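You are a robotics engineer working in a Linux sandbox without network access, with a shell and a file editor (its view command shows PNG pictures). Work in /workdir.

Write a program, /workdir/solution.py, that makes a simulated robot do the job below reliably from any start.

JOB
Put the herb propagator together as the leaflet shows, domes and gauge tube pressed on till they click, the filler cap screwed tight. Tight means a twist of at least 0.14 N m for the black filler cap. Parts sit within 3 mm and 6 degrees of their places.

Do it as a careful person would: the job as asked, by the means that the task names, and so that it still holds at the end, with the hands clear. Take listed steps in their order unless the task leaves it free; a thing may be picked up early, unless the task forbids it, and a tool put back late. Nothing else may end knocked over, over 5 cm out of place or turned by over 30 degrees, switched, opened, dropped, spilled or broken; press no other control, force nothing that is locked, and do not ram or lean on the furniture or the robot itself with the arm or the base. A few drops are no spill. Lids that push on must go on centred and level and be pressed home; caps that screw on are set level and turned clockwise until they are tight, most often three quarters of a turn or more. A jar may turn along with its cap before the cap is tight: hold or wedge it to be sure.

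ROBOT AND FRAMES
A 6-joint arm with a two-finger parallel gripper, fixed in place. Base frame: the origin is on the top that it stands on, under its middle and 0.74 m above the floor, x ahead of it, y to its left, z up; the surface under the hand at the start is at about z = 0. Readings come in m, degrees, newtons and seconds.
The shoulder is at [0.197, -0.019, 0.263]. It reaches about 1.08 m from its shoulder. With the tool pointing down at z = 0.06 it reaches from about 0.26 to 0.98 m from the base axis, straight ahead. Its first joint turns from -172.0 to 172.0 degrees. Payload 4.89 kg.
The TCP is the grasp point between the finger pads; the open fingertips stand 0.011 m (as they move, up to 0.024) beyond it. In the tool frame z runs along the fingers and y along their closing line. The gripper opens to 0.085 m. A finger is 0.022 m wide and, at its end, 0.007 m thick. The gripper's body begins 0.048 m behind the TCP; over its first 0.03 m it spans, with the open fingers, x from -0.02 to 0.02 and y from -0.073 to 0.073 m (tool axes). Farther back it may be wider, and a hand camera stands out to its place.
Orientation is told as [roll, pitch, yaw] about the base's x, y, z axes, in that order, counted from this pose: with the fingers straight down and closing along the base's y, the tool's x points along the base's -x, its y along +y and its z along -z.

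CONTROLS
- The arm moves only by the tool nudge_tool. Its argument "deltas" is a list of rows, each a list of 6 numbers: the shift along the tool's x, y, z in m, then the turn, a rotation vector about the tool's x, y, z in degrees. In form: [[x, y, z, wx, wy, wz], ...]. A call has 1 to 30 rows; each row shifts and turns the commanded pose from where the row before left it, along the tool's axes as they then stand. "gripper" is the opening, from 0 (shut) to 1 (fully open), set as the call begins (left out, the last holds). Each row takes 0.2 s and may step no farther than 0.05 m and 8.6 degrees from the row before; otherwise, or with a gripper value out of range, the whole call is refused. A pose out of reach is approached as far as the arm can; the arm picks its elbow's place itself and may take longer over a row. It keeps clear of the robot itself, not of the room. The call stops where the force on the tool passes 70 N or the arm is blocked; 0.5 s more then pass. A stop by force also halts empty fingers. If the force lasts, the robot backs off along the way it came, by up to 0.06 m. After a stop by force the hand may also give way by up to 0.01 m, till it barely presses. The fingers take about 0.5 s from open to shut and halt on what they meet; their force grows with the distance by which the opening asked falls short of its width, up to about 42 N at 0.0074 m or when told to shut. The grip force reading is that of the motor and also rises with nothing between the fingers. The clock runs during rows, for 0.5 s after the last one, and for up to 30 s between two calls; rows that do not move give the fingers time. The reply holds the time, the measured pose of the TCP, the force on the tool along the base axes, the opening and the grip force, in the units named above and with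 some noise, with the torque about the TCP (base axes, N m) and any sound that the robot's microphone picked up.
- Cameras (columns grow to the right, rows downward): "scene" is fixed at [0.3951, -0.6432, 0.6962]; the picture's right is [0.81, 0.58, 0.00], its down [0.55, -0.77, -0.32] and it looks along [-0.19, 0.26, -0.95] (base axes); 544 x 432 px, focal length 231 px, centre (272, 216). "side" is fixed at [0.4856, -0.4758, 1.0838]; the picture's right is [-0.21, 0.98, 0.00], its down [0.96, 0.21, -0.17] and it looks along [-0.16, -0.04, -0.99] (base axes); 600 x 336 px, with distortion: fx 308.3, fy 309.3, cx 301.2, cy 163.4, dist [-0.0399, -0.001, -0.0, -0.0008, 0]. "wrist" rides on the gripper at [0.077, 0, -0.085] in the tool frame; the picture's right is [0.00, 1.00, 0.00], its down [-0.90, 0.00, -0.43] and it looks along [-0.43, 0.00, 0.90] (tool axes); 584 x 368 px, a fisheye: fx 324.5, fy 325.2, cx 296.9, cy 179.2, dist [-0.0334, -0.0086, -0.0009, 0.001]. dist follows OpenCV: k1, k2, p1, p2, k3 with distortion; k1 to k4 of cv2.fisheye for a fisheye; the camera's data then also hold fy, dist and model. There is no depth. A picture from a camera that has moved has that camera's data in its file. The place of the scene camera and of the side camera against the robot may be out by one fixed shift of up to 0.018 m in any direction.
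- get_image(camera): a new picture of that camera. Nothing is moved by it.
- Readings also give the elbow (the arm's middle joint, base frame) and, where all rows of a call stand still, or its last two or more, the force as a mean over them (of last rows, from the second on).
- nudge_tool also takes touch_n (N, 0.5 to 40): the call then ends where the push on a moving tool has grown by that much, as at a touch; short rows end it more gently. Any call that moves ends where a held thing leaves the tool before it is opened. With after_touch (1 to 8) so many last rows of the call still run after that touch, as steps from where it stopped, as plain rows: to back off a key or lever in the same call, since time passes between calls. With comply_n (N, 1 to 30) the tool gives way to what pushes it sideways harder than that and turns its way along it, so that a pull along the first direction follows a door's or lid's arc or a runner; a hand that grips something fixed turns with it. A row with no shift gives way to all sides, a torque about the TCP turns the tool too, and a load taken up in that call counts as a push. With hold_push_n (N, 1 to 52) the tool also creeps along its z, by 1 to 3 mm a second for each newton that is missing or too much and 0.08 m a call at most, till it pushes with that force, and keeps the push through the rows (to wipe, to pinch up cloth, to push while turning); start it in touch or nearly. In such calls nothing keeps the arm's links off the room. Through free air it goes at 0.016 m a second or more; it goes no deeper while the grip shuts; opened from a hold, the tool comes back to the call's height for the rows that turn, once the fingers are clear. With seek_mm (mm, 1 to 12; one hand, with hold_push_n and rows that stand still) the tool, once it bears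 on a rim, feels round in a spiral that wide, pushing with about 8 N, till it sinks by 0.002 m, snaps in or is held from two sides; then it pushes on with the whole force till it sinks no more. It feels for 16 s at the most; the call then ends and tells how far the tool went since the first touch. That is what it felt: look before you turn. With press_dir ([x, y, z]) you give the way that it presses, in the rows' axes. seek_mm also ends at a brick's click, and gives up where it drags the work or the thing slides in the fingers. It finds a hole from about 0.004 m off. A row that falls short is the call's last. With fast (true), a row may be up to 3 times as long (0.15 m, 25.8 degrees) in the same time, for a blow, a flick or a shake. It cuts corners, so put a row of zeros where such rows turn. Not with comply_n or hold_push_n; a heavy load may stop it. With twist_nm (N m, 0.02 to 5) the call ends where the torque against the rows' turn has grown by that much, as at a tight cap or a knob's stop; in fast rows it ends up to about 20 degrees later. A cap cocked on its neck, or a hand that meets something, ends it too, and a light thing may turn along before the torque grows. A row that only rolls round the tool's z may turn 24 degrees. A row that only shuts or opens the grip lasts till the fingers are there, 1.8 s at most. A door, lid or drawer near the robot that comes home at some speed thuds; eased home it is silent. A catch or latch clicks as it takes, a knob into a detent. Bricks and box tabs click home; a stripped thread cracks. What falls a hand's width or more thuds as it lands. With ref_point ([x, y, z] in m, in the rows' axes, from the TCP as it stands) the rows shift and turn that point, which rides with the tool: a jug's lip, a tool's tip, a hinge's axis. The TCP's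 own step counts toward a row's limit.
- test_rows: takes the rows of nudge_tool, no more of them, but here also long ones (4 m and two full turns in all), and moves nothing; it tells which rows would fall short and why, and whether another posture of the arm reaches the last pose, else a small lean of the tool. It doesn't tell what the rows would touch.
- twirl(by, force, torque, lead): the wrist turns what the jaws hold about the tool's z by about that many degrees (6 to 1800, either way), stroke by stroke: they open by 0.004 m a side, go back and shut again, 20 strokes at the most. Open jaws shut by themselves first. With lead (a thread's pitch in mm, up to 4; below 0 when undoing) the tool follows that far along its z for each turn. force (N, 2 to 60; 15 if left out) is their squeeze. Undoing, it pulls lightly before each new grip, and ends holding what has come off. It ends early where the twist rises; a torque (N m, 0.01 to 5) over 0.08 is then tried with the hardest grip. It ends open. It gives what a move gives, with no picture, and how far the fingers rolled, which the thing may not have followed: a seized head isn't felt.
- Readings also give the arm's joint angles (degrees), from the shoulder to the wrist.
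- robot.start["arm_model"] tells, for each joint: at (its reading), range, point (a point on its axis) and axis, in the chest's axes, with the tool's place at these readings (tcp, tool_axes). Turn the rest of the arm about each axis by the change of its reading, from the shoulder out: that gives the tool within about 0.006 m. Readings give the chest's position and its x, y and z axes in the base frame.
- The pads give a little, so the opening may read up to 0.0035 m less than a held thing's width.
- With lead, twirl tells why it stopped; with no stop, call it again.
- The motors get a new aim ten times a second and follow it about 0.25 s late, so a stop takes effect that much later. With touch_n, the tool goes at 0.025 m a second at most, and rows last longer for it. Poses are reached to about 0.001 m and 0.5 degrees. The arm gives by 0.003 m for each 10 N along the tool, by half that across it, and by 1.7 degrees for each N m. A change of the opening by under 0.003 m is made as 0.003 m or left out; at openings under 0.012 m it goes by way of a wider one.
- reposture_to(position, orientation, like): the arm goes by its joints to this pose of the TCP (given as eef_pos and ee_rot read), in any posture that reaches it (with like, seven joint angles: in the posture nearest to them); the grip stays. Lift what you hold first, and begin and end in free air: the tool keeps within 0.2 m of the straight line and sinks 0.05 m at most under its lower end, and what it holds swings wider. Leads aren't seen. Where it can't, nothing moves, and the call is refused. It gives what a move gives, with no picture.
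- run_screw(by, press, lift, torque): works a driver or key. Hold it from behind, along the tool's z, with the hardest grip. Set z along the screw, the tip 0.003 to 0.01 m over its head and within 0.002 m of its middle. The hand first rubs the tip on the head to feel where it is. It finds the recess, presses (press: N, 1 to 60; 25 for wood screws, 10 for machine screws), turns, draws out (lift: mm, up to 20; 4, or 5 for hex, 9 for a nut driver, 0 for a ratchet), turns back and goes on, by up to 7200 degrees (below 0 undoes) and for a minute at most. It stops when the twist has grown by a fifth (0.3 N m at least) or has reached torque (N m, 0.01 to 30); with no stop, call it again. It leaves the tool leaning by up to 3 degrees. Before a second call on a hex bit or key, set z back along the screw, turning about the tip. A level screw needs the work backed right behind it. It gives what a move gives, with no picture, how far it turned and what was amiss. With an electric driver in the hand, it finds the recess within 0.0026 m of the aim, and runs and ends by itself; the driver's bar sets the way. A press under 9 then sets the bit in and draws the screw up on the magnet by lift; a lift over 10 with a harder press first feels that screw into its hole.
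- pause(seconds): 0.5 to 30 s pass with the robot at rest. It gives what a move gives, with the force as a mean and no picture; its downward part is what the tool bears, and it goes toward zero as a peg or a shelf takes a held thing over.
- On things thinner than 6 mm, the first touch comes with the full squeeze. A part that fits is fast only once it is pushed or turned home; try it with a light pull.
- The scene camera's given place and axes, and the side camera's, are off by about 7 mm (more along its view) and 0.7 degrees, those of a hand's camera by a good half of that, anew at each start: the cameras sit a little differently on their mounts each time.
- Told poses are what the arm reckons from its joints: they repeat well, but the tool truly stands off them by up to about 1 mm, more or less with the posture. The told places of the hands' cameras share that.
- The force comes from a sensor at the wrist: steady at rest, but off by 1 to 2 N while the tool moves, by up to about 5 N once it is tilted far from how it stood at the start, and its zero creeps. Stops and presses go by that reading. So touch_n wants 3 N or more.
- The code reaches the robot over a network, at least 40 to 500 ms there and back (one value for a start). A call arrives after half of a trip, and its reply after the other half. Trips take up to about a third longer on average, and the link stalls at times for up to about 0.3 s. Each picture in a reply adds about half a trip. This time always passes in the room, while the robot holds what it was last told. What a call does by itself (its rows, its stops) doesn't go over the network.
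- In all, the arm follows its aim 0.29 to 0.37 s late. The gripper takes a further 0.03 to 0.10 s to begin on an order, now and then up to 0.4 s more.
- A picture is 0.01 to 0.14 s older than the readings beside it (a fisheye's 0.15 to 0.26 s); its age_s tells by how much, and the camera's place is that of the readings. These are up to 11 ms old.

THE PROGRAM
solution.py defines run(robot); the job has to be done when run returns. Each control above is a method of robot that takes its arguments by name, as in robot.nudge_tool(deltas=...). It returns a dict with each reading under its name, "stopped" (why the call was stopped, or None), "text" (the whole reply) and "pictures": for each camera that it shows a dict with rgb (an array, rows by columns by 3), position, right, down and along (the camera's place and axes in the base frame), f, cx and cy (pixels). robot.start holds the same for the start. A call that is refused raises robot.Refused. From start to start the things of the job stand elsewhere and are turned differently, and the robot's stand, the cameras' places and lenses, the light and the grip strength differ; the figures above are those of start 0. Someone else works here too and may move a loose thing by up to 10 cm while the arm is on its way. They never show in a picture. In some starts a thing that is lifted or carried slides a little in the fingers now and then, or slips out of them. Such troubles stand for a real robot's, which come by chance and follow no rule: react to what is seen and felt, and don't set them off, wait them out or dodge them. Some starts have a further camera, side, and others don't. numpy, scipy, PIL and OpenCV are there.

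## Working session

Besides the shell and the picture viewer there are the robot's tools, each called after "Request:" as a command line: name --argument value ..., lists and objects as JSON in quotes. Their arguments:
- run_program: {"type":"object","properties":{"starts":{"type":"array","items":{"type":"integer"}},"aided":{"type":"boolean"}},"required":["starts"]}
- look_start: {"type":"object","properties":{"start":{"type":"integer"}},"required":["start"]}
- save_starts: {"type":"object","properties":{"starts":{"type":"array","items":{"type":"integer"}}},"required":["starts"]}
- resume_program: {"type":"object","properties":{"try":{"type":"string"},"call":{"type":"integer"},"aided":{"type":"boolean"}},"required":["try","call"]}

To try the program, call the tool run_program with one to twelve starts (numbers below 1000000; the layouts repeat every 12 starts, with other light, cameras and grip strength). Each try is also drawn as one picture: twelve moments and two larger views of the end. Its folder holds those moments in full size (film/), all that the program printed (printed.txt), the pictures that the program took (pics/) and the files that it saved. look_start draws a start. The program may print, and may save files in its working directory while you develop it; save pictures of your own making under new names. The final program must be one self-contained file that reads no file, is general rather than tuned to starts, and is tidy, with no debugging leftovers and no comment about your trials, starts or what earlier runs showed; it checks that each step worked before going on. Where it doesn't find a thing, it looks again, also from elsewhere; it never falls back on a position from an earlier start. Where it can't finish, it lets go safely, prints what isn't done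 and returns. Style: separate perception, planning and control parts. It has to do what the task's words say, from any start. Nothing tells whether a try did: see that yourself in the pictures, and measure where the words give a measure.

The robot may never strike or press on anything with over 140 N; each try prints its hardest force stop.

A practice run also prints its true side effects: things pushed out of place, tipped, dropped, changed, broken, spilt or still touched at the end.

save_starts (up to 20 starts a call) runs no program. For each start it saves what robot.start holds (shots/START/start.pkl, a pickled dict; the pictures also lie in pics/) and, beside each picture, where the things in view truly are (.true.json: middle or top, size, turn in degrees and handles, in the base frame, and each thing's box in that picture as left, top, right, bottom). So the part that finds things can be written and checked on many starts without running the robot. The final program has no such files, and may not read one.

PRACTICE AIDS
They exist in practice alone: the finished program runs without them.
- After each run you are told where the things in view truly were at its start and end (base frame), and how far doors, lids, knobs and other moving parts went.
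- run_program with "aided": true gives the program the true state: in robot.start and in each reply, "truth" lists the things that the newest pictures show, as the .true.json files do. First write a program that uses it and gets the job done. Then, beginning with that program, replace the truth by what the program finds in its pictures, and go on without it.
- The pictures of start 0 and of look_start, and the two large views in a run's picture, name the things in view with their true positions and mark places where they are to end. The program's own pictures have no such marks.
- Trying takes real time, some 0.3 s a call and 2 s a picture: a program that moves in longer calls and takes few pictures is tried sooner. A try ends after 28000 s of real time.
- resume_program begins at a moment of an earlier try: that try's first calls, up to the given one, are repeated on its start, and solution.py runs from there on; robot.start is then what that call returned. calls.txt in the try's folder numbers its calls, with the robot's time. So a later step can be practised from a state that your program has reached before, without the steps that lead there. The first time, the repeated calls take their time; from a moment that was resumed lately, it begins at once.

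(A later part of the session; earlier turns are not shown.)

```bash
cd /workdir && cat src/5_control.py src/6_job.py
```

```text
# ======================================================================================================
# Control
# ======================================================================================================

TOUCH = 5                           # newtons


class Arm:
    """Moves the hand and keeps the latest readings. The aim is the pose that the arm was last told."""

    def __init__(self, robot):
        self.robot, self.clicks = robot, 0
        self.note(robot.start)
        self.aim = self.pose

    def note(self, reply):
        roll, pitch, yaw = reply["ee_rot"]
        self.pose = shift(*reply["eef_pos"]) @ turn(z=yaw) @ turn(y=pitch) @ turn(x=roll) @ TOOL_DOWN
        self.width, self.reply = reply["width"], reply
        self.clicks += any(sound in str(reply.get("heard")) for sound in ("snap", "click"))

    def picture(self):
        return self.robot.get_image(camera="wrist")["pictures"]["wrist"]

    def send(self, poses, **options):
        """Runs through poses that lie a row apart. Returns why it ended early, or None."""
        for first in range(0, len(poses), 30):
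            batch = poses[first:first + 30]
            rows = [difference(start, end).tolist() for start, end in zip([self.aim] + batch, batch)]
            self.note(self.robot.nudge_tool(deltas=rows, **options))
            distance, angle = separation(self.pose, batch[-1])
            self.aim = (batch[-1] if angle < 1 else self.pose).copy()
            if self.reply["stopped"] or distance > 0.0025:
                self.aim[:3, 3] = self.pose[:3, 3]
            if self.reply["stopped"] or distance > 0.015 or angle > 4:
                return self.reply["stopped"] or "out of reach"
        return None

    def follow(self, legs, **options):
        """Goes through free air, with a short rest at the end of each leg."""
        end = legs[-1][-1]
        failure = self.send([pose for leg in legs for pose in leg + leg[-1:]] + [end], **options)
        if not failure and not np.allclose(self.aim, end):
            failure = self.send(straight_line(self.aim, end) + [end] * 2)
        if failure:
            raise Trouble(f"the arm stopped on its way ({failure})")

    def move(self, pose, **options):
        self.follow([straight_line(self.aim, pose)], **options)

    def feel(self, pose):
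        """Goes slowly toward a pose; returns whether something was in the way."""
        return bool(self.send(straight_line(self.aim, pose, 0.01) + [pose] * 2, touch_n=TOUCH))

    def set_fingers(self, opening):
        self.send([self.aim] * 3, gripper=min(opening / FULL_OPENING, 1.0))

    def press(self, force, **options):
        """Pushes straight down with a force, whichever way the hand leans."""
        self.send([self.aim] * 12, hold_push_n=force, press_dir=(-self.aim[2, :3]).tolist(), **options)
        self.aim = self.pose

    def twirl(self, angle, torque):
        """Turns what lies between the fingers; returns how far they rolled, and whether the torque was met."""
        self.note(self.robot.twirl(by=angle, force=30, torque=torque, lead=3))
        self.aim = self.pose
        return self.reply.get("fingers rolled", 0.0), "twist" in (self.reply["stopped"] or "")


# ======================================================================================================
# The job
# ======================================================================================================

SURVEY_HEIGHT = 0.37
ATTEMPTS = 8
FOUND, STILL_THERE = 0.55, 0.45     # the least score of a search, and the least support of an outline
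IN_FINGERS = (0.003, 0.0005, 0.003, 0.5, 3, 0.7)            # how far a held part may be off, in the tool's axes
CAP_TORQUE = 0.24                   # newton metres


class Job:
    def __init__(self, robot):
        self.arm, self.scene = Arm(robot), Scene()
        self.trough = Thing("trough", TROUGH)
        self.steps = leaflet_steps(self.trough)
        self.scene.things += [self.trough] + [step.part for step in self.steps]
        self.overview = []                          # views of the whole top
        self.load = None
        self.shunned = []                           # holds that went wrong

    # ---- moving and looking

    def look(self):
        return View(self.arm.picture(), self.scene.mount, self.arm.width)

    def obstacles(self):
        return self.scene.others(self.load and self.load.thing)

    def travel(self, pose, opening=FULL_OPENING):
        """Takes the hand to a pose; empty fingers open as asked on the way."""
        breadth = self.load.width if self.load else max(opening, self.arm.width)
        legs = plan_route(self.arm.aim, pose, breadth, self.obstacles(), self.load)
        if legs is None:
            self.shunned.append(pose @ shift(z=APPROACH))
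            raise Trouble("there is no clear way")
        self.arm.follow(legs, **{} if self.load else {"gripper": min(opening / FULL_OPENING, 1.0)})

    def look_from(self, pose):
        self.travel(pose)
        return self.look()

    def look_round(self, place, height=SURVEY_HEIGHT):
        poses = lookouts(place, height, self.arm.aim)
        return [self.look_from(pose) for pose in poses if robot_gap([pose], FULL_OPENING, self.obstacles()) > 0.015]

    def look_at(self, point, distance, avoid=(), hidden=None):
        """A view down onto a point, from another side than the views to avoid."""
        for pose in viewpoints(point, distance, self.arm.aim, self.scene.others(hidden)):
            eye = carry(pose, CAMERA_IN_TOOL[:3, 3])
            if all(np.linalg.norm(eye - view.eye) > 0.1 for view in avoid):
                return self.look_from(pose)
        raise Trouble("there is no place to look from")

    def stations(self):
        """Places from which to search the top."""
        centre = self.trough.middle
        return [centre] + [carry(shift(*centre) @ turn(z=angle), (0.33, 0, 0)) for angle in (0, 180, 60, 240, 120, 300)]

    # ---- finding things

    def survey(self):
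        """Finds the trough and the leaflet, calibrates the hand camera, and then finds every part."""
        start = [View(picture, opening=self.arm.width if name == "wrist" else None)
                 for name, picture in self.arm.robot.start["pictures"].items()]
        glimpses = [pose[:3, 3] for agreement, pose in detect(sights_of(start, [STAND]), TROUGH, np.eye(4))[:2]]
        self.arm.move(shift(z=max(0.0, SURVEY_HEIGHT - self.arm.aim[2, 3])) @ self.arm.aim)
        sweep = [carry(turn(z=angle), self.arm.aim[:3, 3]) for angle in (0, 45, -45, 90, -90, 135, -135)]
        for place in glimpses + sweep:
            self.overview = self.look_round(place)
            matches = detect(sights_of(self.overview, [STAND]), TROUGH, np.eye(4))
            if matches and matches[0][0] > 0.55:
                self.trough.pose = matches[0][1]
                break
        else:
            raise Trouble("the trough is not to be seen")
        if np.linalg.norm((self.trough.middle - place)[:2]) > 0.1:
            self.overview = self.look_round(self.trough.middle)
        self.scene.assembly.append(self.trough)
        agreement, pose = detect_leaflet(sights_of(self.overview, self.scene.others()))
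        if agreement > 0.35:
            self.scene.things.append(Thing("leaflet", LEAFLET, pose))
        if self.scene.calibrate(self.overview, self.look_round(self.trough.middle, 0.17), self.trough) < 0.8:
            raise Trouble("the pictures of the trough do not agree")
        parts = sorted((step.part for step in self.steps), key=lambda part: -part.shape.radius)
        for station in self.stations()[1:] + [None]:
            for part in parts:
                if part.pose is None:
                    self.spot(self.overview, part)
            if station is None or all(part.pose is not None for part in parts):
                break
            self.overview += self.look_round(station)

    def spot(self, views, part, reach=np.inf, fallen=False):
        """Looks for a loose part in views; returns whether it is there."""
        attitudes = [np.eye(4)] + (part.shape.rests if fallen or part.shape is TUBE else [])
        score, pose = self.scene.search(views, part, attitudes, reach)
        if score > FOUND:
            part.pose = pose
        return score > FOUND

    def inspect(self, part, reach, fallen):
        """Looks for a part round where it was last seen, till a close view shows it; returns whether one did."""
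        views = []
        for distance in (0.13, 0.2, 0.26, 0.13):
            expected = part.middle
            views.append(self.look_at(expected, distance, views, part))
            if self.spot(views[-1:], part, reach, fallen):
                if distance > 0.13 or np.linalg.norm(part.middle - expected) > 0.05:
                    views = [self.look_at(part.middle, 0.13, (), part)]
                    if not self.spot(views, part, 0.13, fallen):
                        continue
                self.check_neighbours(views[-1], part)
                return True
        return False

    def find(self, part, fallen):
        """Makes sure where a loose part is: close by, and if need be all over the top."""
        if part.pose is not None and self.inspect(part, 0.3 if fallen else 0.13, fallen):
            return
        for station in self.stations():
            part.pose = None
            if self.spot(self.look_round(station), part, fallen=True) and self.inspect(part, 0.13, True):
                return
        part.pose = None
        raise Trouble("it is not to be seen")

    def check_neighbours(self, view, part):
        """Notes whether a loose thing near a part has been moved."""
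        for other in self.scene.others(part, *self.scene.assembly):
            if other.shape in GRIPS and np.linalg.norm(other.middle - part.middle) < 0.25:
                points = carry(other.pose, other.shape.surface)
                if (view.shows(points) & in_sight(points, view.eye, self.scene.others(other))).mean() > 0.7:
                    before = other.pose
                    if self.scene.fit([view], [other], on_level(0.002, 1)) < STILL_THERE:
                        other.pose = before
                        self.spot([view], other, 0.13)

    def check_assembly(self, view):
        """Follows the trough and all in it in a view; returns whether it has stayed where it was."""
        before = self.trough.pose
        if self.scene.fit([view], self.scene.assembly, on_level(0.002, 0.4)) > STILL_THERE:
            return separation(before, self.trough.pose)[0] < 0.006
        self.scene.move_assembly(before)
        return False

    # ---- taking and leaving

    def reach_round(self, part, tool, width):
        """Brings the open fingers round a part, and watches that it stays where it is meanwhile."""
        self.travel(standing_back(tool), min(width + REACHING_ROOM, FULL_OPENING))
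        for back in (0.035, 0.0):
            if self.arm.feel(tool @ shift(z=-back)):
                self.shunned.append(tool)
                raise Trouble("the hand met something")
            before = part.pose
            support = self.scene.fit([self.look()], [part], on_level(0.002, 1))
            if support < STILL_THERE or separation(before, part.pose)[0] > 0.006:
                part.pose = before
                raise Trouble("it is no longer where it was")
            tool = part.pose @ inverse(before) @ tool
        if separation(self.arm.pose, tool)[0] > 0.0015:
            self.arm.feel(tool @ inverse(self.arm.pose) @ self.arm.aim)
        return tool

    def grasp(self, part, grip, tool):
        tool = self.reach_round(part, tool, grip.width)
        self.arm.set_fingers(0.0)
        if abs(self.arm.width - grip.width) > 0.004:
            self.arm.set_fingers(grip.width + REACHING_ROOM)
            raise Trouble("the fingers did not close on it")
        along, _, deep = difference(self.arm.pose, tool)[:3]
        self.load = Load(part, shift(along, 0, deep) @ inverse(tool) @ part.pose, self.arm.width)

    def holds_load(self):
        return abs(self.arm.width - self.load.width) < min(0.005, self.load.width / 2)

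    def tool_for(self, goal):
        """The tool's pose that puts the load at a goal, turned no further than need be."""
        shape, in_tool = self.load.thing.shape, self.load.in_tool
        return nearest_likeness(shape, goal, self.arm.pose @ in_tool) @ inverse(in_tool)

    def carry_to(self, goal, height):
        holds = rate_holds(self.load.thing, goal, self.load.grip, RELEASE_ROOM, self.obstacles(), self.shunned)
        if not holds:
            raise Trouble("it cannot be set down in this grip")
        self.travel(shift(z=height) @ holds[0][1])

    def measure_load(self, view):
        """Finds how the load sits in the fingers now."""
        part = self.load.thing
        if not self.holds_load():
            raise Trouble("it slipped out of the fingers")
        for scale, reaches in ((1, (14, 6, 3)), (3, (40, 14, 6, 3))):
            part.pose = self.arm.pose @ self.load.in_tool
            if self.scene.fit([view], [part], np.array(IN_FINGERS) * scale, self.arm.pose, reaches) > STILL_THERE:
                self.load.in_tool = inverse(self.arm.pose) @ part.pose
                return
        raise Trouble("it is not to be made out in the fingers")

    def height_over(self, goal):
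        return (self.arm.pose @ self.load.in_tool)[2, 3] - goal[2, 3]

    def lower(self, goal):
        """Sinks till the load bears on something."""
        if not self.arm.feel(shift(z=-self.height_over(goal) - 0.008) @ self.arm.aim):
            raise Trouble("it met nothing to bear on")
        if not self.holds_load():
            raise Trouble("it slipped out of the fingers")

    def let_go(self):
        load, self.load = self.load, None
        load.thing.pose = self.arm.pose @ load.in_tool
        self.arm.set_fingers(load.width + RELEASE_ROOM + 0.001)
        self.arm.move(standing_back(self.arm.aim))

    def free_spots(self, part):
        return free_spots(self.overview, part.middle, part.shape.radius + 0.04, self.scene.others(part))[:24:3]

    def put_down(self, goal=None):
        """Sets the load on the top: at a goal, or else on the nearest free spot where it can lie."""
        part = self.load.thing
        for pose in resting_places(part.shape, self.free_spots(part)) if goal is None else [goal]:
            if rate_holds(part, pose, self.load.grip, RELEASE_ROOM, self.obstacles()):
                self.carry_to(pose, 0.03)
                self.lower(pose)
                return self.let_go()
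        raise Trouble("there is no place to put it down")

    # ---- putting together

    def line_up(self, step):
        """Brings the load to just above its seat, judged by pictures that show both."""
        self.carry_to(step.goal, step.clear)
        for looks in range(4):
            view = self.look()
            self.measure_load(view)
            if not self.check_assembly(view):
                raise Trouble("the trough is no longer where it was")
            tool = self.tool_for(shift(z=self.height_over(step.goal)) @ step.goal)
            distance, angle = separation(self.arm.pose @ self.load.in_tool, tool @ self.load.in_tool)
            if looks and distance < 0.0006 and angle < 1:
                return
            if robot_gap([tool, self.tool_for(step.goal)], self.load.width, self.obstacles()) < -0.001:
                raise Trouble("it has slid too far in the fingers")
            self.arm.move(tool @ inverse(self.arm.pose) @ self.arm.aim)
            if not looks and self.arm.feel(shift(z=step.near - self.height_over(step.goal)) @ self.arm.aim):
                raise Trouble("it met something above its seat")

    def set_in(self, step):
        """Lowers the load onto its seat, feeling for it if it bears on a rim, and presses what has to click."""
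        clicks = self.arm.clicks
        self.lower(step.goal)
        if self.height_over(step.goal) > 0.003:
            self.arm.press(10, seek_mm=4)
        if self.height_over(step.goal) > 0.003:
            raise Trouble("it does not go into its seat")
        if step.fastening == "click":
            for force in (20, 26, 32):
                if self.arm.clicks == clicks:
                    self.arm.press(force)
            if self.arm.clicks == clicks:
                raise Trouble("it does not click")

    def check_seated(self, step):
        """Looks whether the part that was just let go sits in its place, and makes it one with the trough."""
        part, view = step.part, self.look()
        left = part.pose
        self.check_assembly(view)
        seat = part.pose = nearest_likeness(part.shape, step.goal, left)
        support = self.scene.fit([view], [part], on_level(0.0015, 0.5))
        distance, angle = separation(seat, part.pose)
        if step.fastening == "click":
            part.pose = seat
        elif support < STILL_THERE or distance > 0.0025:
            part.pose = left
            raise Trouble("it does not sit in its place")
        self.scene.assembly.append(part)

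    def screw_tight(self, cap):
        """Turns the cap clockwise till it holds the torque twice."""
        obstacles = self.scene.others(cap)
        holds = rate_holds(cap, cap.pose, GRIPS[CAP][0], REACHING_ROOM, obstacles)
        if not holds:
            raise Trouble("it cannot be reached from straight above")
        self.reach_round(cap, holds[0][1], GRIPS[CAP][0].width)
        total, stops = 0.0, 0
        for _ in range(6):
            rolled, met = self.arm.twirl(720, CAP_TORQUE)
            total, stops = total + rolled, met * (stops + 1)
            if stops >= 2 and rolled < 30:
                break
        self.arm.move(standing_back(self.arm.aim))
        if stops < 2 or total < 200:
            raise Trouble("it does not screw tight")
        cap.pose = shift(z=-0.0043) @ cap.pose

    def recover(self, part):
        """Gets the hand clear after a trouble, and empty; returns whether the part may have fallen."""
        if self.load and not self.holds_load():
            part.pose = part.shape.resting(np.eye(4), *self.arm.pose[:2, 3])
            self.load = None
        back = shift(z=0.06) @ self.arm.aim if self.load else standing_back(self.arm.aim)
        if self.arm.aim[2, 3] < 0.2 and solve_joints(back) is not None:
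            self.arm.move(back)
        if self.load:
            part.pose = self.arm.pose @ self.load.in_tool
            self.put_down()

    def install(self, step):
        """Carries out one step, beginning it anew after a trouble."""
        part, troubled = step.part, False
        for _ in range(ATTEMPTS):
            try:
                if troubled:
                    self.recover(part)
                self.find(part, troubled)
                obstacles = self.scene.others(part)
                transfer = plan_transfer(part, part.pose, step.goal, obstacles, self.shunned)
                if transfer is None:
                    stopover = plan_stopover(part, step.goal, self.free_spots(part), obstacles)
                    if stopover is None:
                        raise Trouble("it cannot be gripped where it lies")
                    self.grasp(part, *plan_transfer(part, part.pose, stopover, obstacles, self.shunned))
                    self.put_down(stopover)
                    continue
                self.grasp(part, *transfer)
                self.line_up(step)
                self.set_in(step)
                self.let_go()
                self.check_seated(step)
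                if step.fastening == "screw":
                    self.screw_tight(part)
                return
            except Trouble as trouble:
                print(f"{part.name}: {trouble}")
                troubled = True
        raise Trouble(f"the {part.name} could not be fitted")

    def run(self):
        done = 0
        try:
            self.survey()
            for step in self.steps:
                self.install(step)
                done += 1
            print("The propagator is put together.")
        except Trouble as trouble:
            print(f"Stopped: {trouble}. Not done: {', '.join(step.part.name for step in self.steps[done:])}.")


def run(robot):
    Job(robot).run()
```

```bash
cd /workdir && cat src/3_perception.py
```

```text
# ======================================================================================================
# Perception
# ======================================================================================================

# Each material spans a line, from pale to deep, in the plane of log(R / G) and log(G / B).
HUES = {WOOD: ((0.135, 0.18), (0.27, 0.48)), PALE: ((-0.07, -0.08), (0.05, 0.07)),
        GREEN: ((-0.12, 0.09), (-0.65, 0.4)), BLUE: ((-0.22, -0.17), (-0.6, -0.35)),
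        YELLOW: ((0.16, 0.44), (0.28, 1.6)), ORANGE: ((0.36, 0.28), (0.7, 1.3)), RED: ((0.5, 0.12), (1.4, 0.7))}
WOOD_HUE = np.float32([0.18, 0.25])
PLAN_PIXEL, PLAN_REACH = 0.002, 0.8
MOUNT_SPREAD = (0.004, 0.004, 0.005, 0.4, 0.4, 0.3)


def classify_colours(rgb):
    """Names the material at each pixel, with the wooden top as the reference for cast and brightness."""
    log = np.log(cv2.GaussianBlur(rgb.astype(np.float32), (0, 0), 0.7) + 8)
    hue, light = log[..., :2] - log[..., 1:], log.mean(2)
    woody = (hue[..., 0] > 0.08) & (hue[..., 0] < 0.32) & (hue[..., 1] > np.maximum(0.13, 0.9 * hue[..., 0]))
    woody &= light > 4.55
    wood, level = (np.median(hue[woody], 0), np.median(light[woody])) if woody.mean() > 0.02 else (WOOD_HUE, 5.0)
    white = (wood - WOOD_HUE) / 2
    for radius in (0.09, 0.05):
        near = (np.linalg.norm(hue - white, axis=2) < radius) & (light > level - 0.2)
        white = (hue[near].sum(0) + 200 * white) / (near.sum() + 200)
    hue = np.float32((hue - white) * np.clip(np.linalg.norm(WOOD_HUE) / np.linalg.norm(wood - white), 0.85, 1.2))
    gaps = []
    for pale, deep in np.float32(list(HUES.values())):
        share = np.clip((hue - pale) @ (deep - pale) / ((deep - pale) ** 2).sum(), 0, 1)
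        gaps.append(((hue - pale - share[..., None] * (deep - pale)) ** 2).sum(2))
    labels = np.uint8(list(HUES))[np.argmin(gaps, 0)]
    # Sheen bleaches the wood, so grey is told from it by the warmth of the wood nearby.
    warmth = hue @ unit(WOOD_HUE)
    plain = (labels == WOOD) | (labels == PALE)
    bare = np.float32(plain & (warmth > 0.1))
    nearby = (cv2.blur(warmth * bare, (61, 61)) + 0.003) / (cv2.blur(bare, (61, 61)) + 0.01)
    labels[plain] = np.where(warmth > np.minimum(0.55 * nearby, 0.155), WOOD, PALE)[plain]
    labels[(labels == PALE) & (light < level - 0.3)] = DARK
    labels[plain & (light < level - 0.9)] = DARK
    return labels


class View:
    """A picture and the camera that took it. The camera's axes are right, down and along."""

    def __init__(self, picture, mount=np.eye(4), opening=None):
        self.picture, self.mount, self.opening = picture, mount, opening
        self.height, self.width = picture["rgb"].shape[:2]
        self.told = shift(*picture["position"])
        axes = np.array([picture[name] for name in ("right", "down", "along")]).T
        self.told[:3, :3] = Rotation.from_matrix(axes).as_matrix()

    def remount(self, mount):
        self.mount = mount
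        for derived in ("plan", "blind"):
            self.__dict__.pop(derived, None)

    @property
    def camera(self):
        return self.told @ self.mount

    @property
    def eye(self):
        return self.camera[:3, 3]

    def project(self, points):
        """The pixels of points; those behind the camera land far outside the picture."""
        x, y, z = np.moveaxis(carry(inverse(self.camera), points), -1, 0)
        lens, off_axis = self.picture.get("dist"), np.maximum(np.hypot(x, y), 1e-9)
        if self.picture.get("model") == "fisheye":
            angle = np.arctan2(off_axis, z)
            radius = angle * np.polyval([*lens[3::-1], 1], angle ** 2)
        else:
            radius = off_axis / np.maximum(z, 1e-6)
            if lens is not None:
                radius = radius * np.polyval([lens[4], lens[1], lens[0], 1], np.minimum(radius, 2) ** 2)
        scale = np.where(z > 0.1 * off_axis, radius, 10) / off_axis
        focal = self.picture["f"], self.picture.get("fy", self.picture["f"])
        return np.stack([x * scale, y * scale], -1) * focal + (self.picture["cx"], self.picture["cy"])

    @cached_property
    def blind(self):
        """The pixels that show the fingers or the picture's border."""
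        mask = np.ones((self.height, self.width), np.uint8)
        mask[3:-3, 3:-3] = 0
        if self.opening is not None:
            balls = hand_balls(round(self.opening, 3))
            centres = carry(self.told @ inverse(CAMERA_IN_TOOL), balls[:, :3])
            sizes = 1.3 * balls[:, 3] * self.picture["f"] / np.linalg.norm(centres - self.eye, axis=1) + 3
            for (column, row), size in zip(self.project(centres), sizes):
                cv2.circle(mask, (int(column), int(row)), int(size), 1, -1)
        return mask

    def shows(self, points):
        column, row = np.moveaxis(self.project(points).round().astype(int), -1, 0)
        return self.blind[row.clip(0, self.height - 1), column.clip(0, self.width - 1)] == 0

    @cached_property
    def tones(self):
        lab = cv2.cvtColor(self.picture["rgb"].astype(np.float32) / 255, cv2.COLOR_RGB2Lab)
        return cv2.GaussianBlur(lab, (0, 0), 0.7) * np.float32([1, 2, 2])

    @cached_property
    def plan(self):
        return Plan(self)


class Plan:
    """A picture's materials, cast onto the table top as seen from the camera."""

    def __init__(self, view):
        self.eye = view.eye.copy()
        reach = min(PLAN_REACH, 2.6 * self.eye[2])
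        self.origin = self.eye[:2] - reach
        ticks = np.arange(0, 2 * reach, PLAN_PIXEL)
        x, y = np.meshgrid(self.origin[0] + ticks, self.origin[1] + ticks)
        pixels = view.project(np.stack([x, y, 0 * x], -1)).astype(np.float32)
        labels = np.where(view.blind, HIDDEN, classify_colours(view.picture["rgb"])).astype(np.uint8)
        self.labels = cv2.remap(labels, pixels, None, cv2.INTER_NEAREST, borderValue=HIDDEN)

    def cast(self, points):
        """The plan's pixels behind points."""
        drop = self.eye[2] / np.maximum(self.eye[2] - points[..., 2:], 0.12 * self.eye[2])
        return (self.eye[:2] + (points[..., :2] - self.eye[:2]) * drop - self.origin) / PLAN_PIXEL

    def at(self, labels, points):
        """The materials that are seen at a table of points."""
        return cv2.remap(labels, np.float32(self.cast(points)), None, cv2.INTER_NEAREST, borderValue=HIDDEN)

    def place(self, pixel, height):
        """The point at this height that is seen against a pixel of the plan."""
        ground = self.origin + np.asarray(pixel) * PLAN_PIXEL
        return ground + (self.eye[:2] - ground) * height / self.eye[2]

    def without(self, things):
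        """The materials, with all that these things cover marked as hidden."""
        labels = self.labels.copy()
        for thing in things:
            for solid in [solid for solid, _ in thing.shape.paint] or thing.shape.solids:
                hull = cv2.convexHull(self.cast(carry(thing.pose, solid.corners)).round().astype(np.int32))
                cv2.fillConvexPoly(labels, hull, HIDDEN)
                cv2.polylines(labels, [hull], True, HIDDEN, 3)
        return labels


def sights_of(views, known):
    """Each view's plan, and its materials where no known thing covers them."""
    return [(view.plan, view.plan.without(known)) for view in views]


def window(labels, low, size):
    """A part of a plan, hidden where it runs over the border."""
    move = np.float32([[1, 0, -low[0]], [0, 1, -low[1]]])
    return cv2.warpAffine(labels, move, tuple(map(int, size)), flags=cv2.INTER_NEAREST, borderValue=HIDDEN)


def match_colours(plan, labels, shape, pose, reach):
    """Slides the shape's coloured silhouette over the plan. Returns the best agreement (0 to 1) and pose."""
    stride = 1 + int(shape.radius / 0.07)
    pieces = [(carry(pose, solid.corners), colours) for solid, colours in shape.paint]
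    height = pieces[0][0][:, 2].mean()
    pieces.sort(key=lambda piece: piece[0][:, 2].mean())
    hulls = [plan.cast(corners) / stride for corners, _ in pieces]
    low = np.floor(np.min([hull.min(0) for hull in hulls], 0)) - 5
    size = (np.max([hull.max(0) for hull in hulls], 0) - low + 6).astype(int)
    groups = list({colours for _, colours in pieces})
    drawing = np.zeros(size[::-1], np.uint8)
    for hull, (_, colours) in zip(hulls, pieces):
        points = cv2.convexHull(((hull - low) * 8).round().astype(np.int32))
        cv2.fillConvexPoly(drawing, points, 1 + groups.index(colours), shift=3)
    body = np.uint8(drawing > 0)
    surround = cv2.dilate(body, np.ones((9, 9))) - cv2.dilate(body, np.ones((3, 3)))
    slack = int(reach / PLAN_PIXEL / stride) + 1
    seen = window(labels, (low - slack) * stride, (size + 2 * slack) * stride)[::stride, ::stride]
    visible = np.float32(seen != HIDDEN)

    def share(values, mask, doubt):
        """The mean of the values under the mask; hidden pixels count a little, at the doubtful value."""
        mask = np.float32(mask)
        known = cv2.matchTemplate(visible, mask, cv2.TM_CCORR)
        unknown = 0.35 * (mask.sum() - known)
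        return (cv2.matchTemplate(np.float32(values), mask, cv2.TM_CCORR) + doubt * unknown) / (known + unknown)

    masks = [(colours, drawing == 1 + index) for index, colours in enumerate(groups) if colours]
    masks = [(colours, mask) for colours, mask in masks if mask.sum() > 3]
    inside = np.average([share(np.isin(seen, colours), mask, 0.0) for colours, mask in masks], 0,
                        [mask.sum() ** 0.25 for _, mask in masks])
    apart = np.where(seen == WOOD, 1.0, 0.5) * ~np.isin(seen, (*shape.paint[0][1], HIDDEN))
    scores = inside * share(apart, surround, 0.6)
    row, column = np.unravel_index(scores.argmax(), scores.shape)
    offset = (np.array([column, row]) - slack) * stride * PLAN_PIXEL * (1 - height / plan.eye[2])
    return float(scores[row, column]), shift(*offset) @ pose


def match_turned(plan, labels, shape, attitude, place, reach, floor=0.0):
    """The best match of a shape that lies near a place, over all its headings."""
    if shape.spin == 0 and lean(attitude) < 1:
        _, pose = match_colours(plan, labels, shape, shape.resting(attitude, *place, floor), reach)
        return match_colours(plan, labels, shape, pose, 0.3 * shape.radius)
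    step = 10 if shape.radius > 0.07 else 15
    best = max((match_colours(plan, labels, shape, shape.resting(turn(z=angle) @ attitude, *place, floor), reach)
                for angle in range(0, 360 // max(shape.spin, 1), step)), key=lambda match: match[0])
    for angle in (step / 2, step / 4, step / 8):
        centre = shift(*carry(best[1], shape.middle))
        turned = [centre @ turn(z=sign * angle) @ inverse(centre) @ best[1] for sign in (-1, 0, 1)]
        best = max((match_colours(plan, labels, shape, pose, 0.15 * shape.radius) for pose in turned),
                   key=lambda match: match[0])
    return best


def colour_spots(plan, labels, shape, count):
    """Places where the shape's key colour stands out in a patch of about its size."""
    solid, colours = shape.paint[0]
    spread = np.sqrt(np.prod(np.ptp(solid.corners, axis=0)[:2])) / PLAN_PIXEL / 2 / 2.5
    mask = cv2.resize(np.float32(labels == colours[0]), None, fx=0.5, fy=0.5, interpolation=cv2.INTER_AREA)
    strength = cv2.GaussianBlur(mask, (0, 0), spread) - cv2.GaussianBlur(mask, (0, 0), 2.2 * spread)
    peaks = np.argwhere((strength == cv2.dilate(strength, np.ones((int(3 * spread) | 1,) * 2))) & (strength > 0.05))
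    peaks = peaks[np.argsort(-strength[tuple(peaks.T)])]
    height = solid.corners[:, 2].mean()
    return [plan.place(2 * peak[::-1] + 0.5, height) for peak in peaks[:count]]


def colour_agreement(sights, shape, pose):
    """How well the plans bear out a shape at a pose (0 to 1), the near and clear ones counting most."""
    points, scores, weights = carry(pose, shape.surface), [0.0], [1e-3]
    for plan, labels in sights:
        shown = np.mean(plan.at(labels, points[None]) != HIDDEN)
        if shown > 0.2:
            scores.append(match_colours(plan, labels, shape, pose, 0.006 + 0.03 * shape.radius)[0])
            weights.append(shown ** 2 / np.sum((plan.eye - points.mean(0)) ** 2))
    return np.average(scores, weights=weights)


def detect(sights, shape, attitude, near=None, reach=np.inf, floor=0.0):
    """Matches (agreement, pose) of a shape that lies in an attitude, the best first and one for each place."""
    matches = []
    for plan, labels in sights:
        spots = colour_spots(plan, labels, shape, 20)
        spots = [spot for spot in spots if near is None or np.linalg.norm(spot - near[:2]) < reach + shape.radius]
        for spot in spots[:3 if shape.radius > 0.12 else 8]:
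            score, pose = match_turned(plan, labels, shape, attitude, spot, 0.75 * shape.radius, floor)
            if score > 0.15:
                matches.append((colour_agreement(sights, shape, pose), pose))
    found = []
    for agreement, pose in sorted(matches, key=lambda match: -match[0]):
        middle = carry(pose, shape.middle)
        if all(np.linalg.norm(middle - carry(other, shape.middle)) > shape.radius for _, other in found):
            found.append((agreement, pose))
    return found


def detect_leaflet(sights):
    """The best match (agreement, pose) of the easel, whose foot is a straight pale edge on the wood."""
    poses = [np.eye(4)]
    for plan, labels in sights:
        border = np.uint8(labels == PALE) & cv2.dilate(np.uint8(labels == WOOD), np.ones((5, 5)))
        lines = cv2.HoughLinesP(border, 1, np.radians(0.5), 50, minLineLength=50, maxLineGap=10)
        for ends in () if lines is None else plan.origin + PLAN_PIXEL * lines.reshape(-1, 2, 2):
            for side in (90, -90):
                foot = shift(*ends.mean(0)) @ turn(z=heading(ends[1] - ends[0]) + side)
                poses += [foot @ shift(y=along) for along in np.arange(-0.17, 0.17, 0.008)]
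    poses, scores = np.array(poses), 1.0
    for marks, colours in leaflet_marks():
        points = np.einsum("pij,mj->pmi", poses[:, :3, :3], marks) + poses[:, None, :3, 3]
        seen = np.hstack([plan.at(labels, points) for plan, labels in sights])
        scores = scores * (np.isin(seen, colours).sum(1) + 0.1 * len(marks)) / ((seen != HIDDEN).sum(1) + 0.4 * len(marks))
    return scores.max() ** 0.5, poses[scores.argmax()]


def bareness(views, spot, radius):
    """How much of the square round a spot the views show to be the bare wooden top."""
    points = np.array([(*spot + radius * np.array(offset), 0) for offset in product(np.linspace(-0.8, 0.8, 7), repeat=2)])
    seen = np.array([view.plan.at(view.plan.labels, points[None])[0] for view in views])
    return (seen == WOOD).any(0).mean()


def in_sight(points, eye, things):
    """Which points no thing hides from the eye."""
    steps = np.r_[np.arange(1.5, 20, 1.5), np.arange(20, 100, 4), np.arange(100, 400, 12)] * MM
    lengths = np.linalg.norm(eye - points, axis=1)
    rays = points[:, None] + np.minimum(steps, lengths[:, None])[..., None] * unit(eye - points)[:, None]
    free = np.ones(len(points), bool)
    for thing in things:
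        free[free] = thing.distance(rays[free], 0.0).min(1, initial=1.0) > -0.4 * MM
    return free


class Trace:
    """How strongly a picture shows an edge at each offset across points of a thing's predicted outline."""
    STEP = 0.5

    def __init__(self, view, thing, others, reach):
        eye = carry(inverse(thing.pose), view.eye)
        lines = [line for solid in thing.shape.edges for line in solid.outline(eye)]
        edge_count = sum(len(points) for points, _ in lines)
        for radius, height in thing.shape.bands:
            points, outward = thing.shape.solids[0].circle(radius * MM, height * MM, 40)
            facing = (unit(eye - points) * outward).sum(1) > 0.25
            lines.append((points[facing], np.cross((0, 0, 1), outward[facing])))
        points = carry(thing.pose, np.concatenate([points for points, _ in lines]))
        ways = np.concatenate([ways for _, ways in lines]) @ thing.pose[:3, :3].T
        wanted = view.shows(points)
        wanted[wanted] = in_sight(points[wanted], view.eye, [thing] + [other for other in others if other is not thing])
        self.points, self.is_band = points[wanted], (np.arange(len(points)) >= edge_count)[wanted]
        pixels = view.project(self.points)
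        along = unit(view.project(self.points + 1e-4 * ways[wanted]) - pixels)
        across = along[:, ::-1] * (-1, 1)
        self.gradient = np.stack([((view.project(self.points + step) - pixels) * across).sum(1) / 1e-5
                                  for step in 1e-5 * np.eye(3)], 1)
        self.offsets = np.arange(-reach, reach + self.STEP, self.STEP)
        self.strength = np.zeros((len(pixels), len(self.offsets)))
        if len(pixels):
            self.measure(view, pixels, along, across)

    def measure(self, view, pixels, along, across):
        offsets = np.r_[self.offsets[0] - self.STEP * np.arange(4, 0, -1), self.offsets,
                        self.offsets[-1] + self.STEP * np.arange(1, 5)]
        grid = pixels[:, None] + offsets[:, None] * across[:, None]
        tones = np.mean([cv2.remap(view.tones, np.float32(grid + step * along[:, None]), None, cv2.INTER_CUBIC,
                                   borderMode=cv2.BORDER_REPLICATE) for step in (-2, -1, 0, 1, 2)], 0)
        steps = np.linalg.norm(tones[:, 6:-2] - tones[:, 2:-6], axis=2)
        dips = np.maximum(np.minimum(tones[:, 8:, 0], tones[:, :-8, 0]) - tones[:, 4:-4, 0], 0)
        self.strength = np.where(self.is_band[:, None], 2 * dips, steps)

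    def jacobian(self, frame):
        """How many pixels each point moves across its edge as the thing shifts and turns in this frame."""
        torque = np.cross(self.points - frame[:3, 3], self.gradient) * np.radians(1)
        return np.hstack([self.gradient @ frame[:3, :3], torque @ frame[:3, :3]])


def solve_edges(traces, jacobian, spread, used):
    """The step that lays the outlines onto the pictures' edges, and which of their points then meet one.

    spread is how far each unknown may be off, and used how far it has been moved already.
    """
    offsets, strength = traces[0].offsets, np.concatenate([trace.strength for trace in traces])
    votes = strength ** 2 / (strength ** 2 + 8.0 ** 2)
    rows, random = np.arange(len(strength)), np.random.default_rng(0)
    scaled, step = jacobian * spread, np.zeros(len(spread))
    used = used / np.maximum(spread, 1e-12)
    width = min(1.0, 0.6 * offsets[-1] / max(np.sqrt((scaled ** 2).sum(1).mean()), 1e-9))
    for narrowing in (1.0, 0.5, 0.25):
        trials = step + width * narrowing * np.vstack([0 * step, random.normal(size=(600, len(step)))])
        columns = ((trials @ scaled.T - offsets[0]) / Trace.STEP).round().astype(int)
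        gains = votes[rows, columns.clip(0, len(offsets) - 1)] * ((columns >= 0) & (columns < len(offsets)))
        step = trials[(gains.sum(1) - 0.004 * len(rows) * ((trials + used) ** 2).sum(1)).argmax()]
    before, peak, after = strength[:, :-2], strength[:, 1:-1], strength[:, 2:]
    is_peak = (peak >= before) & (peak > after) & (peak > 3.0)
    places = offsets[1:-1] + Trace.STEP * 0.5 * (before - after) / np.minimum(before - 2 * peak + after, -1e-6)
    for scale in (1.5, 1.0, 0.7, 0.5, 0.5):
        misses = places - (scaled @ step)[:, None]
        trust = is_peak * votes[:, 1:-1] / (1 + (misses / scale) ** 2) ** 2
        chosen = trust.argmax(1)
        miss, weight = misses[rows, chosen] * is_peak[rows, chosen], trust[rows, chosen]
        normal = scaled.T @ (scaled * weight[:, None]) + np.eye(len(step))
        step = step + np.linalg.solve(normal, scaled.T @ (weight * miss) - step - used)
    return step * spread, is_peak[rows, chosen] & (abs(miss) < 1.1)


@dataclass
class Group:
    """Things that move as one, and how far they may be off along and about the axes of a frame."""
    things: list
    frame: np.ndarray
    spread: tuple


def fit_edges(views, groups, others, reaches, mount_spread=(0,) * 6):
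    """Moves the groups, and if asked the camera on its mount, onto the edges that the views show.

    Each round searches a reach in pixels. Returns the share of the outlines in sight that met an edge.
    """
    spread = np.concatenate([group.spread for group in groups] + [mount_spread]).astype(float)
    used = np.zeros(len(spread))
    for reach in reaches:
        traces, blocks = [], []
        for view, (index, group) in product(views, enumerate(groups)):
            for thing in group.things:
                trace = Trace(view, thing, others, reach)
                block = np.zeros((len(trace.points), len(spread)))
                block[:, 6 * index:6 * index + 6] = trace.jacobian(group.frame)
                block[:, -6:] = -trace.jacobian(view.camera)
                traces.append(trace)
                blocks.append(block)
        if sum(map(len, blocks)) < 8:
            return 0.0
        step, agrees = solve_edges(traces, np.vstack(blocks), spread, used)
        used += step
        for index, group in enumerate(groups):
            move = group.frame @ displacement(step[6 * index:6 * index + 6]) @ inverse(group.frame)
            group.frame = move @ group.frame
            for thing in group.things:
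                thing.pose = move @ thing.pose
        for view in views:
            if any(mount_spread):
                view.remount(view.mount @ displacement(step[-6:]))
    return agrees.sum() / (len(agrees) + 4)


def on_level(shifted, turned):
    """The spread of a thing that can only slide and turn on what it stands on."""
    return shifted, shifted, 0, 0, 0, turned


class Scene:
    """Where everything stands, as far as the pictures have shown."""

    def __init__(self):
        self.mount = np.eye(4)                      # how the hand camera sits off its told place
        self.things = list(STAND)
        self.assembly = []                          # the trough and all that has been put into it

    def others(self, *things):
        return [other for other in self.things if other.pose is not None and other not in things]

    def fit(self, views, things, spread, frame=None, reaches=(14, 6, 3)):
        """Settles things that move as one onto their edges; returns the share of the outline that met one."""
        group = Group(things, shift(*things[0].middle) if frame is None else frame, spread)
        return fit_edges(views, [group], self.others(), reaches)

    def calibrate(self, far, near, trough):
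        """Finds how the camera sits on the hand, and which way the trough points, from views all round it."""
        results = []
        for pose in (trough.pose, trough.pose @ turn(z=180)):
            trough.pose = pose
            far[0].remount(self.mount)
            for views in (far, far + near, far + near):
                for view in views:
                    view.remount(far[0].mount)
                support = fit_edges(views, [Group([trough], trough.pose, on_level(0.006, 1))], self.others(),
                                    (16, 8, 3), MOUNT_SPREAD)
            results.append((support, trough.pose, far[0].mount))
        support, trough.pose, self.mount = max(results, key=lambda result: result[0])
        for view in far + near:
            view.remount(self.mount)
        return support

    def search(self, views, part, attitudes, reach=np.inf):
        """The best match (score, pose) of a part on the top, by its colours and then by its edges."""
        others = self.others(part, *self.assembly if part in self.assembly else ())
        sights, best = sights_of(views, others), (0.0, None)
        near = part.middle if reach < np.inf else None
        for attitude in attitudes:
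            matches = detect(sights, part.shape, attitude, near, reach)
            for agreement, pose in matches[:3]:
                if agreement < max(0.2, 0.6 * matches[0][0]):
                    break
                centre = shift(*carry(pose, part.shape.middle))
                has_ends = part.shape.spin == 1 or lean(attitude) > 45
                for end_for_end in (0, 180) if has_ends else (0,):
                    trial = Thing(part.name, part.shape, centre @ turn(z=end_for_end) @ inverse(centre) @ pose)
                    spread = on_level(0.005, min(8, 0.3 / part.shape.radius))
                    support = fit_edges(views, [Group([trial], centre, spread)], others, (14, 6, 3))
                    score = np.sqrt(support * colour_agreement(sights, part.shape, trial.pose))
                    best = max(best, (score, trial.pose), key=lambda match: match[0])
        return best

    def move_assembly(self, pose):
        move = pose @ inverse(self.assembly[0].pose)
        for thing in self.assembly:
            thing.pose = move @ thing.pose
```

```bash
cd /workdir && cat dev/debug.py dev/lib.py dev/feas.py dev/why.py dev/build.sh
```

```text
# ---- debugging
import pickle, time, traceback
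np.set_printoptions(precision=2, suppress=True, linewidth=200)
def fmt(p):
    return 'None' if p is None else '(%.1f %.1f %.1f | h%.1f lean%.1f)' % (*(p[:3, 3] * 1000), heading(p[:3, 0]), min(lean(p), 180 - lean(p)))
def dd(a, b): return difference(a, b) * [1e3, 1e3, 1e3, 1, 1, 1]
LOG = open('log.txt', 'w'); DBG = {'n': 0, 'truth': [], 'calls': 0}; T0 = time.time()
def log(*a): print(*a, file=LOG, flush=True)
_print = print
def print(*a, **k):
    _print(*a, **k)
    if 'file' not in k: _print('!!!', *a, file=LOG, flush=True)
def wrap(owner, name):
    def deco(f):
        old = getattr(owner, name); setattr(owner, name, lambda *a, **k: f(old, *a, **k))
    return deco
KEY = {TROUGH: 'trough', DECK: 'deck', WICK: 'wick', FLOAT: 'float', TUBE: 'tube', CAP: 'cap', DOME: 'dome', POTS[ORANGE]: 'orange', POTS[YELLOW]: 'yellow', POTS[BLUE]: 'blue'}
SHAPES = {**{v: k for k, v in KEY.items()}, 'leaflet': LEAFLET, 'stand': STAND[0].shape, 'pole': STAND[1].shape, 'wall': WALL}
def err(thing):
    c = [t for t in DBG['truth'] if KEY.get(thing.shape, '?') in t['name']]
    if not c or thing.pose is None: return ''
    t = min(c, key=lambda t: np.linalg.norm(thing.middle - t['centre']))
    return 'err%s tilt%s' % (((thing.middle - t['centre']) * 1000).round(1), t['tilt'])
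@wrap(Job, 'look')
def _(old, self):
    r = self.arm.robot.get_image(camera='wrist'); pic = r['pictures']['wrist']; DBG['truth'] = r.get('truth', [])
    DBG['n'] += 1; names = {v: k for k, v in SHAPES.items()}
    d = {'pic': {**pic, 'rgb': None}, 'png': cv2.imencode('.png', pic['rgb'][:, :, ::-1])[1], 'tool': self.arm.pose, 'width': self.arm.width, 'mount': self.scene.mount, 'truth': DBG['truth'],
         'things': [(t.name, names[t.shape], t.pose, t in self.scene.assembly) for t in self.scene.things], 'load': self.load and (self.load.thing.name, self.load.in_tool)}
    pickle.dump(d, open('v%03d.pkl' % DBG['n'], 'wb'))
    log('  look', DBG['n'], fmt(self.arm.pose), 'call', DBG['calls'], 't%.0f' % self.arm.reply['t'], 'real%.0f' % (time.time() - T0)); DBG['calls'] += 1
    return View(pic, self.scene.mount, self.arm.width)
@wrap(Arm, 'note')
def _(old, self, reply):
    old(self, reply); DBG['calls'] += reply is not self.robot.start
    if reply.get('stopped') or reply.get('heard'): log('    stop:', str(reply.get('stopped'))[:90], '| heard', reply.get('heard'), fmt(self.pose), reply['contact_force'], 'w%.1f' % (1000 * self.width))
@wrap(Scene, 'fit')
def _(old, self, views, things, spread, frame=None, reaches=(14, 6, 3)):
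    before = things[0].pose; r = old(self, views, things, spread, frame, reaches)
    f = shift(*carry(before, things[0].shape.middle)) if frame is None else frame
    log('    fit', things[0].name, len(things), '%.2f' % r, dd(f, things[0].pose @ inverse(before) @ f), err(things[0])); return r
@wrap(Scene, 'search')
def _(old, self, views, part, attitudes, reach=np.inf):
    t = time.time(); r = old(self, views, part, attitudes, reach)
    log('    search', part.name, '%.2f' % r[0], fmt(r[1]), err(Thing('', part.shape, r[1])), '%.1fs' % (time.time() - t)); return r
@wrap(Scene, 'calibrate')
def _(old, self, *a):
    r = old(self, *a); log('  calibrate %.2f' % r, dd(np.eye(4), self.mount), fmt(a[2].pose), err(a[2])); return r
@wrap(Job, 'grasp')
def _(old, self, part, grip, tool):
    log('  grasp', part.name, GRIPS[part.shape].index(grip), fmt(tool), 'gap%.1f' % (1000 * Site(part, part.pose, self.scene.others(part)).gap(tool, grip.width))); old(self, part, grip, tool); log('    width %.1f' % (1000 * self.arm.width))
@wrap(Job, 'lower')
def _(old, self, goal):
    old(self, goal); log('    bears at %.1f' % (1000 * self.height_over(goal)))
@wrap(Arm, 'press')
def _(old, self, force, **k):
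    p = self.pose; old(self, force, **k); log('    press', force, k, ((self.pose - p)[:3, 3] * 1000), self.reply.get('mean force'))
@wrap(Arm, 'twirl')
def _(old, self, *a):
    r = old(self, *a); log('    twirl', r, fmt(self.pose)); return r
@wrap(Job, 'install')
def _(old, self, step):
    log('==', step.part.name, 'call', DBG['calls']); old(self, step)
import glob,pickle,json,os,time,sys
for _f in sorted(glob.glob('/workdir/src/[1-6]_*.py')): exec(compile(open(_f).read(),_f,'exec'))
np.set_printoptions(precision=4,suppress=True,linewidth=160)
PAL=np.array([[150,190,220],[255,255,255],[30,30,30],[0,150,0],[255,60,0],[0,255,255],[0,110,255],[0,0,220],[90,90,90]],np.uint8)
def loadpic(f):
    p=json.load(open(f[:-4]+'.json')); p['rgb']=cv2.imread(f)[:,:,::-1].copy(); return p
def overlay(view,things,others=None,sc=2,blind=False):
    im=cv2.resize(view.picture['rgb'][:,:,::-1],None,fx=sc,fy=sc,interpolation=cv2.INTER_CUBIC)
    if blind:
        c,_=cv2.findContours(cv2.resize(view.blind,None,fx=sc,fy=sc),cv2.RETR_LIST,cv2.CHAIN_APPROX_SIMPLE); cv2.drawContours(im,c,-1,(255,255,0),1)
    for t in things:
        tr=Trace(view,t,things if others is None else others,2)
        for u in view.project(tr.points): cv2.circle(im,tuple((((u+0.5)*sc-0.5)*16).astype(int).tolist()),14,(255,0,255),-1,cv2.LINE_AA,4)
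    return im
KINDS={'green herb trough':TROUGH,'cream pot deck':DECK,'felt wick bar':WICK,'red float':FLOAT,'clear gauge tube':TUBE,'black filler cap':CAP,'clear dome':DOME,'orange basil pot':POTS[ORANGE],'yellow thyme pot':POTS[YELLOW],'blue mint pot':POTS[BLUE]}
def truth(s):
    T={(t['name'],tuple(np.round(t['centre'],2))):t for k in range(s%12,40,12) for f in glob.glob(f'/workdir/shots/{k}/pics/*.true.json') for t in json.load(open(f))['things']}
    out=[]
    for t in T.values():
        if not any(o['name']==t['name'] and np.linalg.norm(np.subtract(o['centre'],t['centre']))<0.02 for o in out): out.append(t)
    return out
LEAF={0:(-.065,-.505,92),1:(.52,-.563,-180),2:(-.211,.619,91),3:(-.064,-.47,90),4:(.515,-.437,175),6:(.52,-.564,-180),7:(-.048,-.51,96),8:(-.082,-.678,132),9:(-.064,-.52,90),10:(-.025,-.465,89),11:(-.06,-.471,92)}
def LV(f,mount=np.eye(4)):
    d=pickle.load(open(f,'rb')); return View(d['pic'],mount,d['width'])
def miss(thing,s):
    if thing.pose is None: return None
    if thing.shape is LEAFLET:
        if s%12 not in LEAF: return 0
        return 1000*np.linalg.norm(carry(thing.pose,(-.094,0,0))[:2]-LEAF[s%12][:2])
    return 1000*min(np.linalg.norm(thing.middle[:2]-t['centre'][:2]) for t in truth(s) if KINDS.get(t['name']) is thing.shape)
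SHAPES={'trough':TROUGH,'deck':DECK,'wick':WICK,'float':FLOAT,'tube':TUBE,'cap':CAP,'dome':DOME,'orange':POTS[ORANGE],'yellow':POTS[YELLOW],'blue':POTS[BLUE],'leaflet':LEAFLET,'stand':STAND[0].shape,'pole':STAND[1].shape,'wall':WALL}
def state(run,n):
    """view, scene, {name:thing}, raw dict of a logged look"""
    d=pickle.load(open(f'/workdir/runs/{run}/v{n:03d}.pkl','rb')); d['pic']['rgb']=cv2.imdecode(d['png'],1)[:,:,::-1].copy()
    sc=Scene(); sc.mount=d['mount']; sc.things=[Thing(n,SHAPES[s],p) for n,s,p,a in d['things']]; sc.assembly=[t for t,x in zip(sc.things,d['things']) if x[3]]
    T={t.name:t for t in sc.things}
    if d['load']: T[d['load'][0]].pose=d['tool']@d['load'][1]
    return View(d['pic'],d['mount'],d['width']),sc,T,d
def fmt(p): return 'None' if p is None else '(%.1f %.1f %.1f | h%.1f lean%.1f)' % (*(p[:3, 3] * 1000), heading(p[:3, 0]), min(lean(p), 180 - lean(p)))
def layout(l):
    P=pickle.load(open(f'/workdir/dev/lay{l}.pkl','rb')); sc=Scene(); tr=Thing('trough',TROUGH,P['trough']); steps=leaflet_steps(tr)
    sc.things+=[tr,Thing('leaflet',LEAFLET,P['leaflet']),Thing('wall',WALL,P['leaflet'])]+[s.part for s in steps]
    for s in steps: s.part.pose=P[s.part.name]
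    return sc,steps
exec(open('dev/lib.py').read())
def show(a,b,tr):
    g,tool=tr; pl=b.hold(g)[1]; p=a.part
    ok=plan_route(tool,shift(z=.05)@pl,g.width,a.obstacles,Load(p,inverse(tool)@a.pose,g.width)) is not None
    return '#%d %d°%.0f>%d°%.0f%s'%(GRIPS[p.shape].index(g),round(lean(tool@TOOL_DOWN)),1000*a.gap(tool,g.width),round(lean(pl@TOOL_DOWN)),1000*b.gap(pl,g.width),'' if ok else ' NOROUTE')
for l in map(int,sys.argv[1:]):
    sc,steps=layout(l); out='%2d'%l; t=time.time(); s={7:19}.get(l,l)
    vs=[LV(f'runs/012_start{s}/s{k}.pkl') for k in range(4)]; home=shift(*steps[0].base.middle[:2],.25)@turn(z=heading(steps[0].base.middle))@TOOL_DOWN
    for st in steps:
        p=st.part; ob=sc.others(p); a,b=Site(p,p.pose,ob),Site(p,st.goal,ob,True,47); tr=plan_transfer(a,b); out+=' | '+p.name[:4]
        v=next(viewpoints(p.middle,.2,home,ob),None)
        if v is None: out+=' NOVIEW'
        elif plan_route(home,v,.085,sc.others()) is None: out+=' NOWAYTOVIEW'
        if tr is None:
            so=plan_stopover(a,b,free_spots(vs,p.middle,p.shape.radius+.04,ob)[:24:3])
            if so is None: out+=' NONE(p%d,g%d)'%(sum(bool(a.hold(g)) for g in GRIPS[p.shape]),sum(bool(b.hold(g)) for g in GRIPS[p.shape]))
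            else:
                c=replace(a,pose=so.pose); tr=plan_transfer(a,so); out+=show(a,so,tr)+' VIA '+show(c,b,plan_transfer(c,b))
        else: out+=show(a,b,tr)
        if tr and plan_route(home,standing_back(tr[1]),min(.085,tr[0].width+.018),sc.others()) is None: out+=' NOWAYTOPICK'
        p.pose=st.goal
    print(out,'%.0fs'%(time.time()-t))
exec(open('dev/lib.py').read())
def blame(tool,opening,ob):
    out=[]
    for nm,t in (('at',tool),('-25',tool@shift(z=-.025)),('-80',standing_back(tool)),('up30',shift(z=.03)@tool),('up70',shift(z=.07)@tool)):
        j=solve_joints(t)
        if j is None: out.append((-1,nm,'ik','')); continue
        u,f,w=(placed(fr,b) for fr,b in zip(link_frames(j),LINK_BALLS)); body=placed(t,WRIST_BALLS)
        out.append(((np.linalg.norm(body[:, None, :3] - u[:, :3], axis=2) - body[:, 3:] - u[:, 3]).min(),nm,'body','upper'))
        for ln,b in (('upper',u[3:]),('fore',f),('wrist',w),('body',body),('hand',placed(t,hand_balls(round(opening,3))))):
            out+=[(least_gap(b,[o]),nm,ln,o.name) for o in ob]+[((b[:,2]-b[:,3]).min(),nm,ln,'table')]
    return sorted(out)
if __name__=='__main__':
  for a in sys.argv[1:]:
    l,name=a.split(':'); sc,steps=layout(int(l))
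    for st in steps:
        p=st.part
        if name in p.name: break
        p.pose=st.goal
    ob=sc.others(p); res=[]
    for i,g in enumerate(GRIPS[p.shape]):
        for lk in p.shape.likenesses:
            tool=p.pose@lk@g.pose
            if lean(tool@TOOL_DOWN)>62 or solve_joints(tool) is None: continue
            b=blame(tool,min(.085,g.width+REACHING_ROOM),ob); res.append((b[0][0],i,fmt(tool),[(round(1000*x[0]),*x[1:]) for x in b[:3]]))
    print(a,fmt(p.pose),len(res))
    for r in sorted(res,key=lambda r:-r[0])[:5]: print('   ',*r[1:])
#!/bin/bash
cd /workdir; cat src/[1-6]_*.py > solution.py
for x in "$@"; do cat dev/$x.py >> solution.py; done
python3 -m py_compile solution.py && rm -rf __pycache__
```

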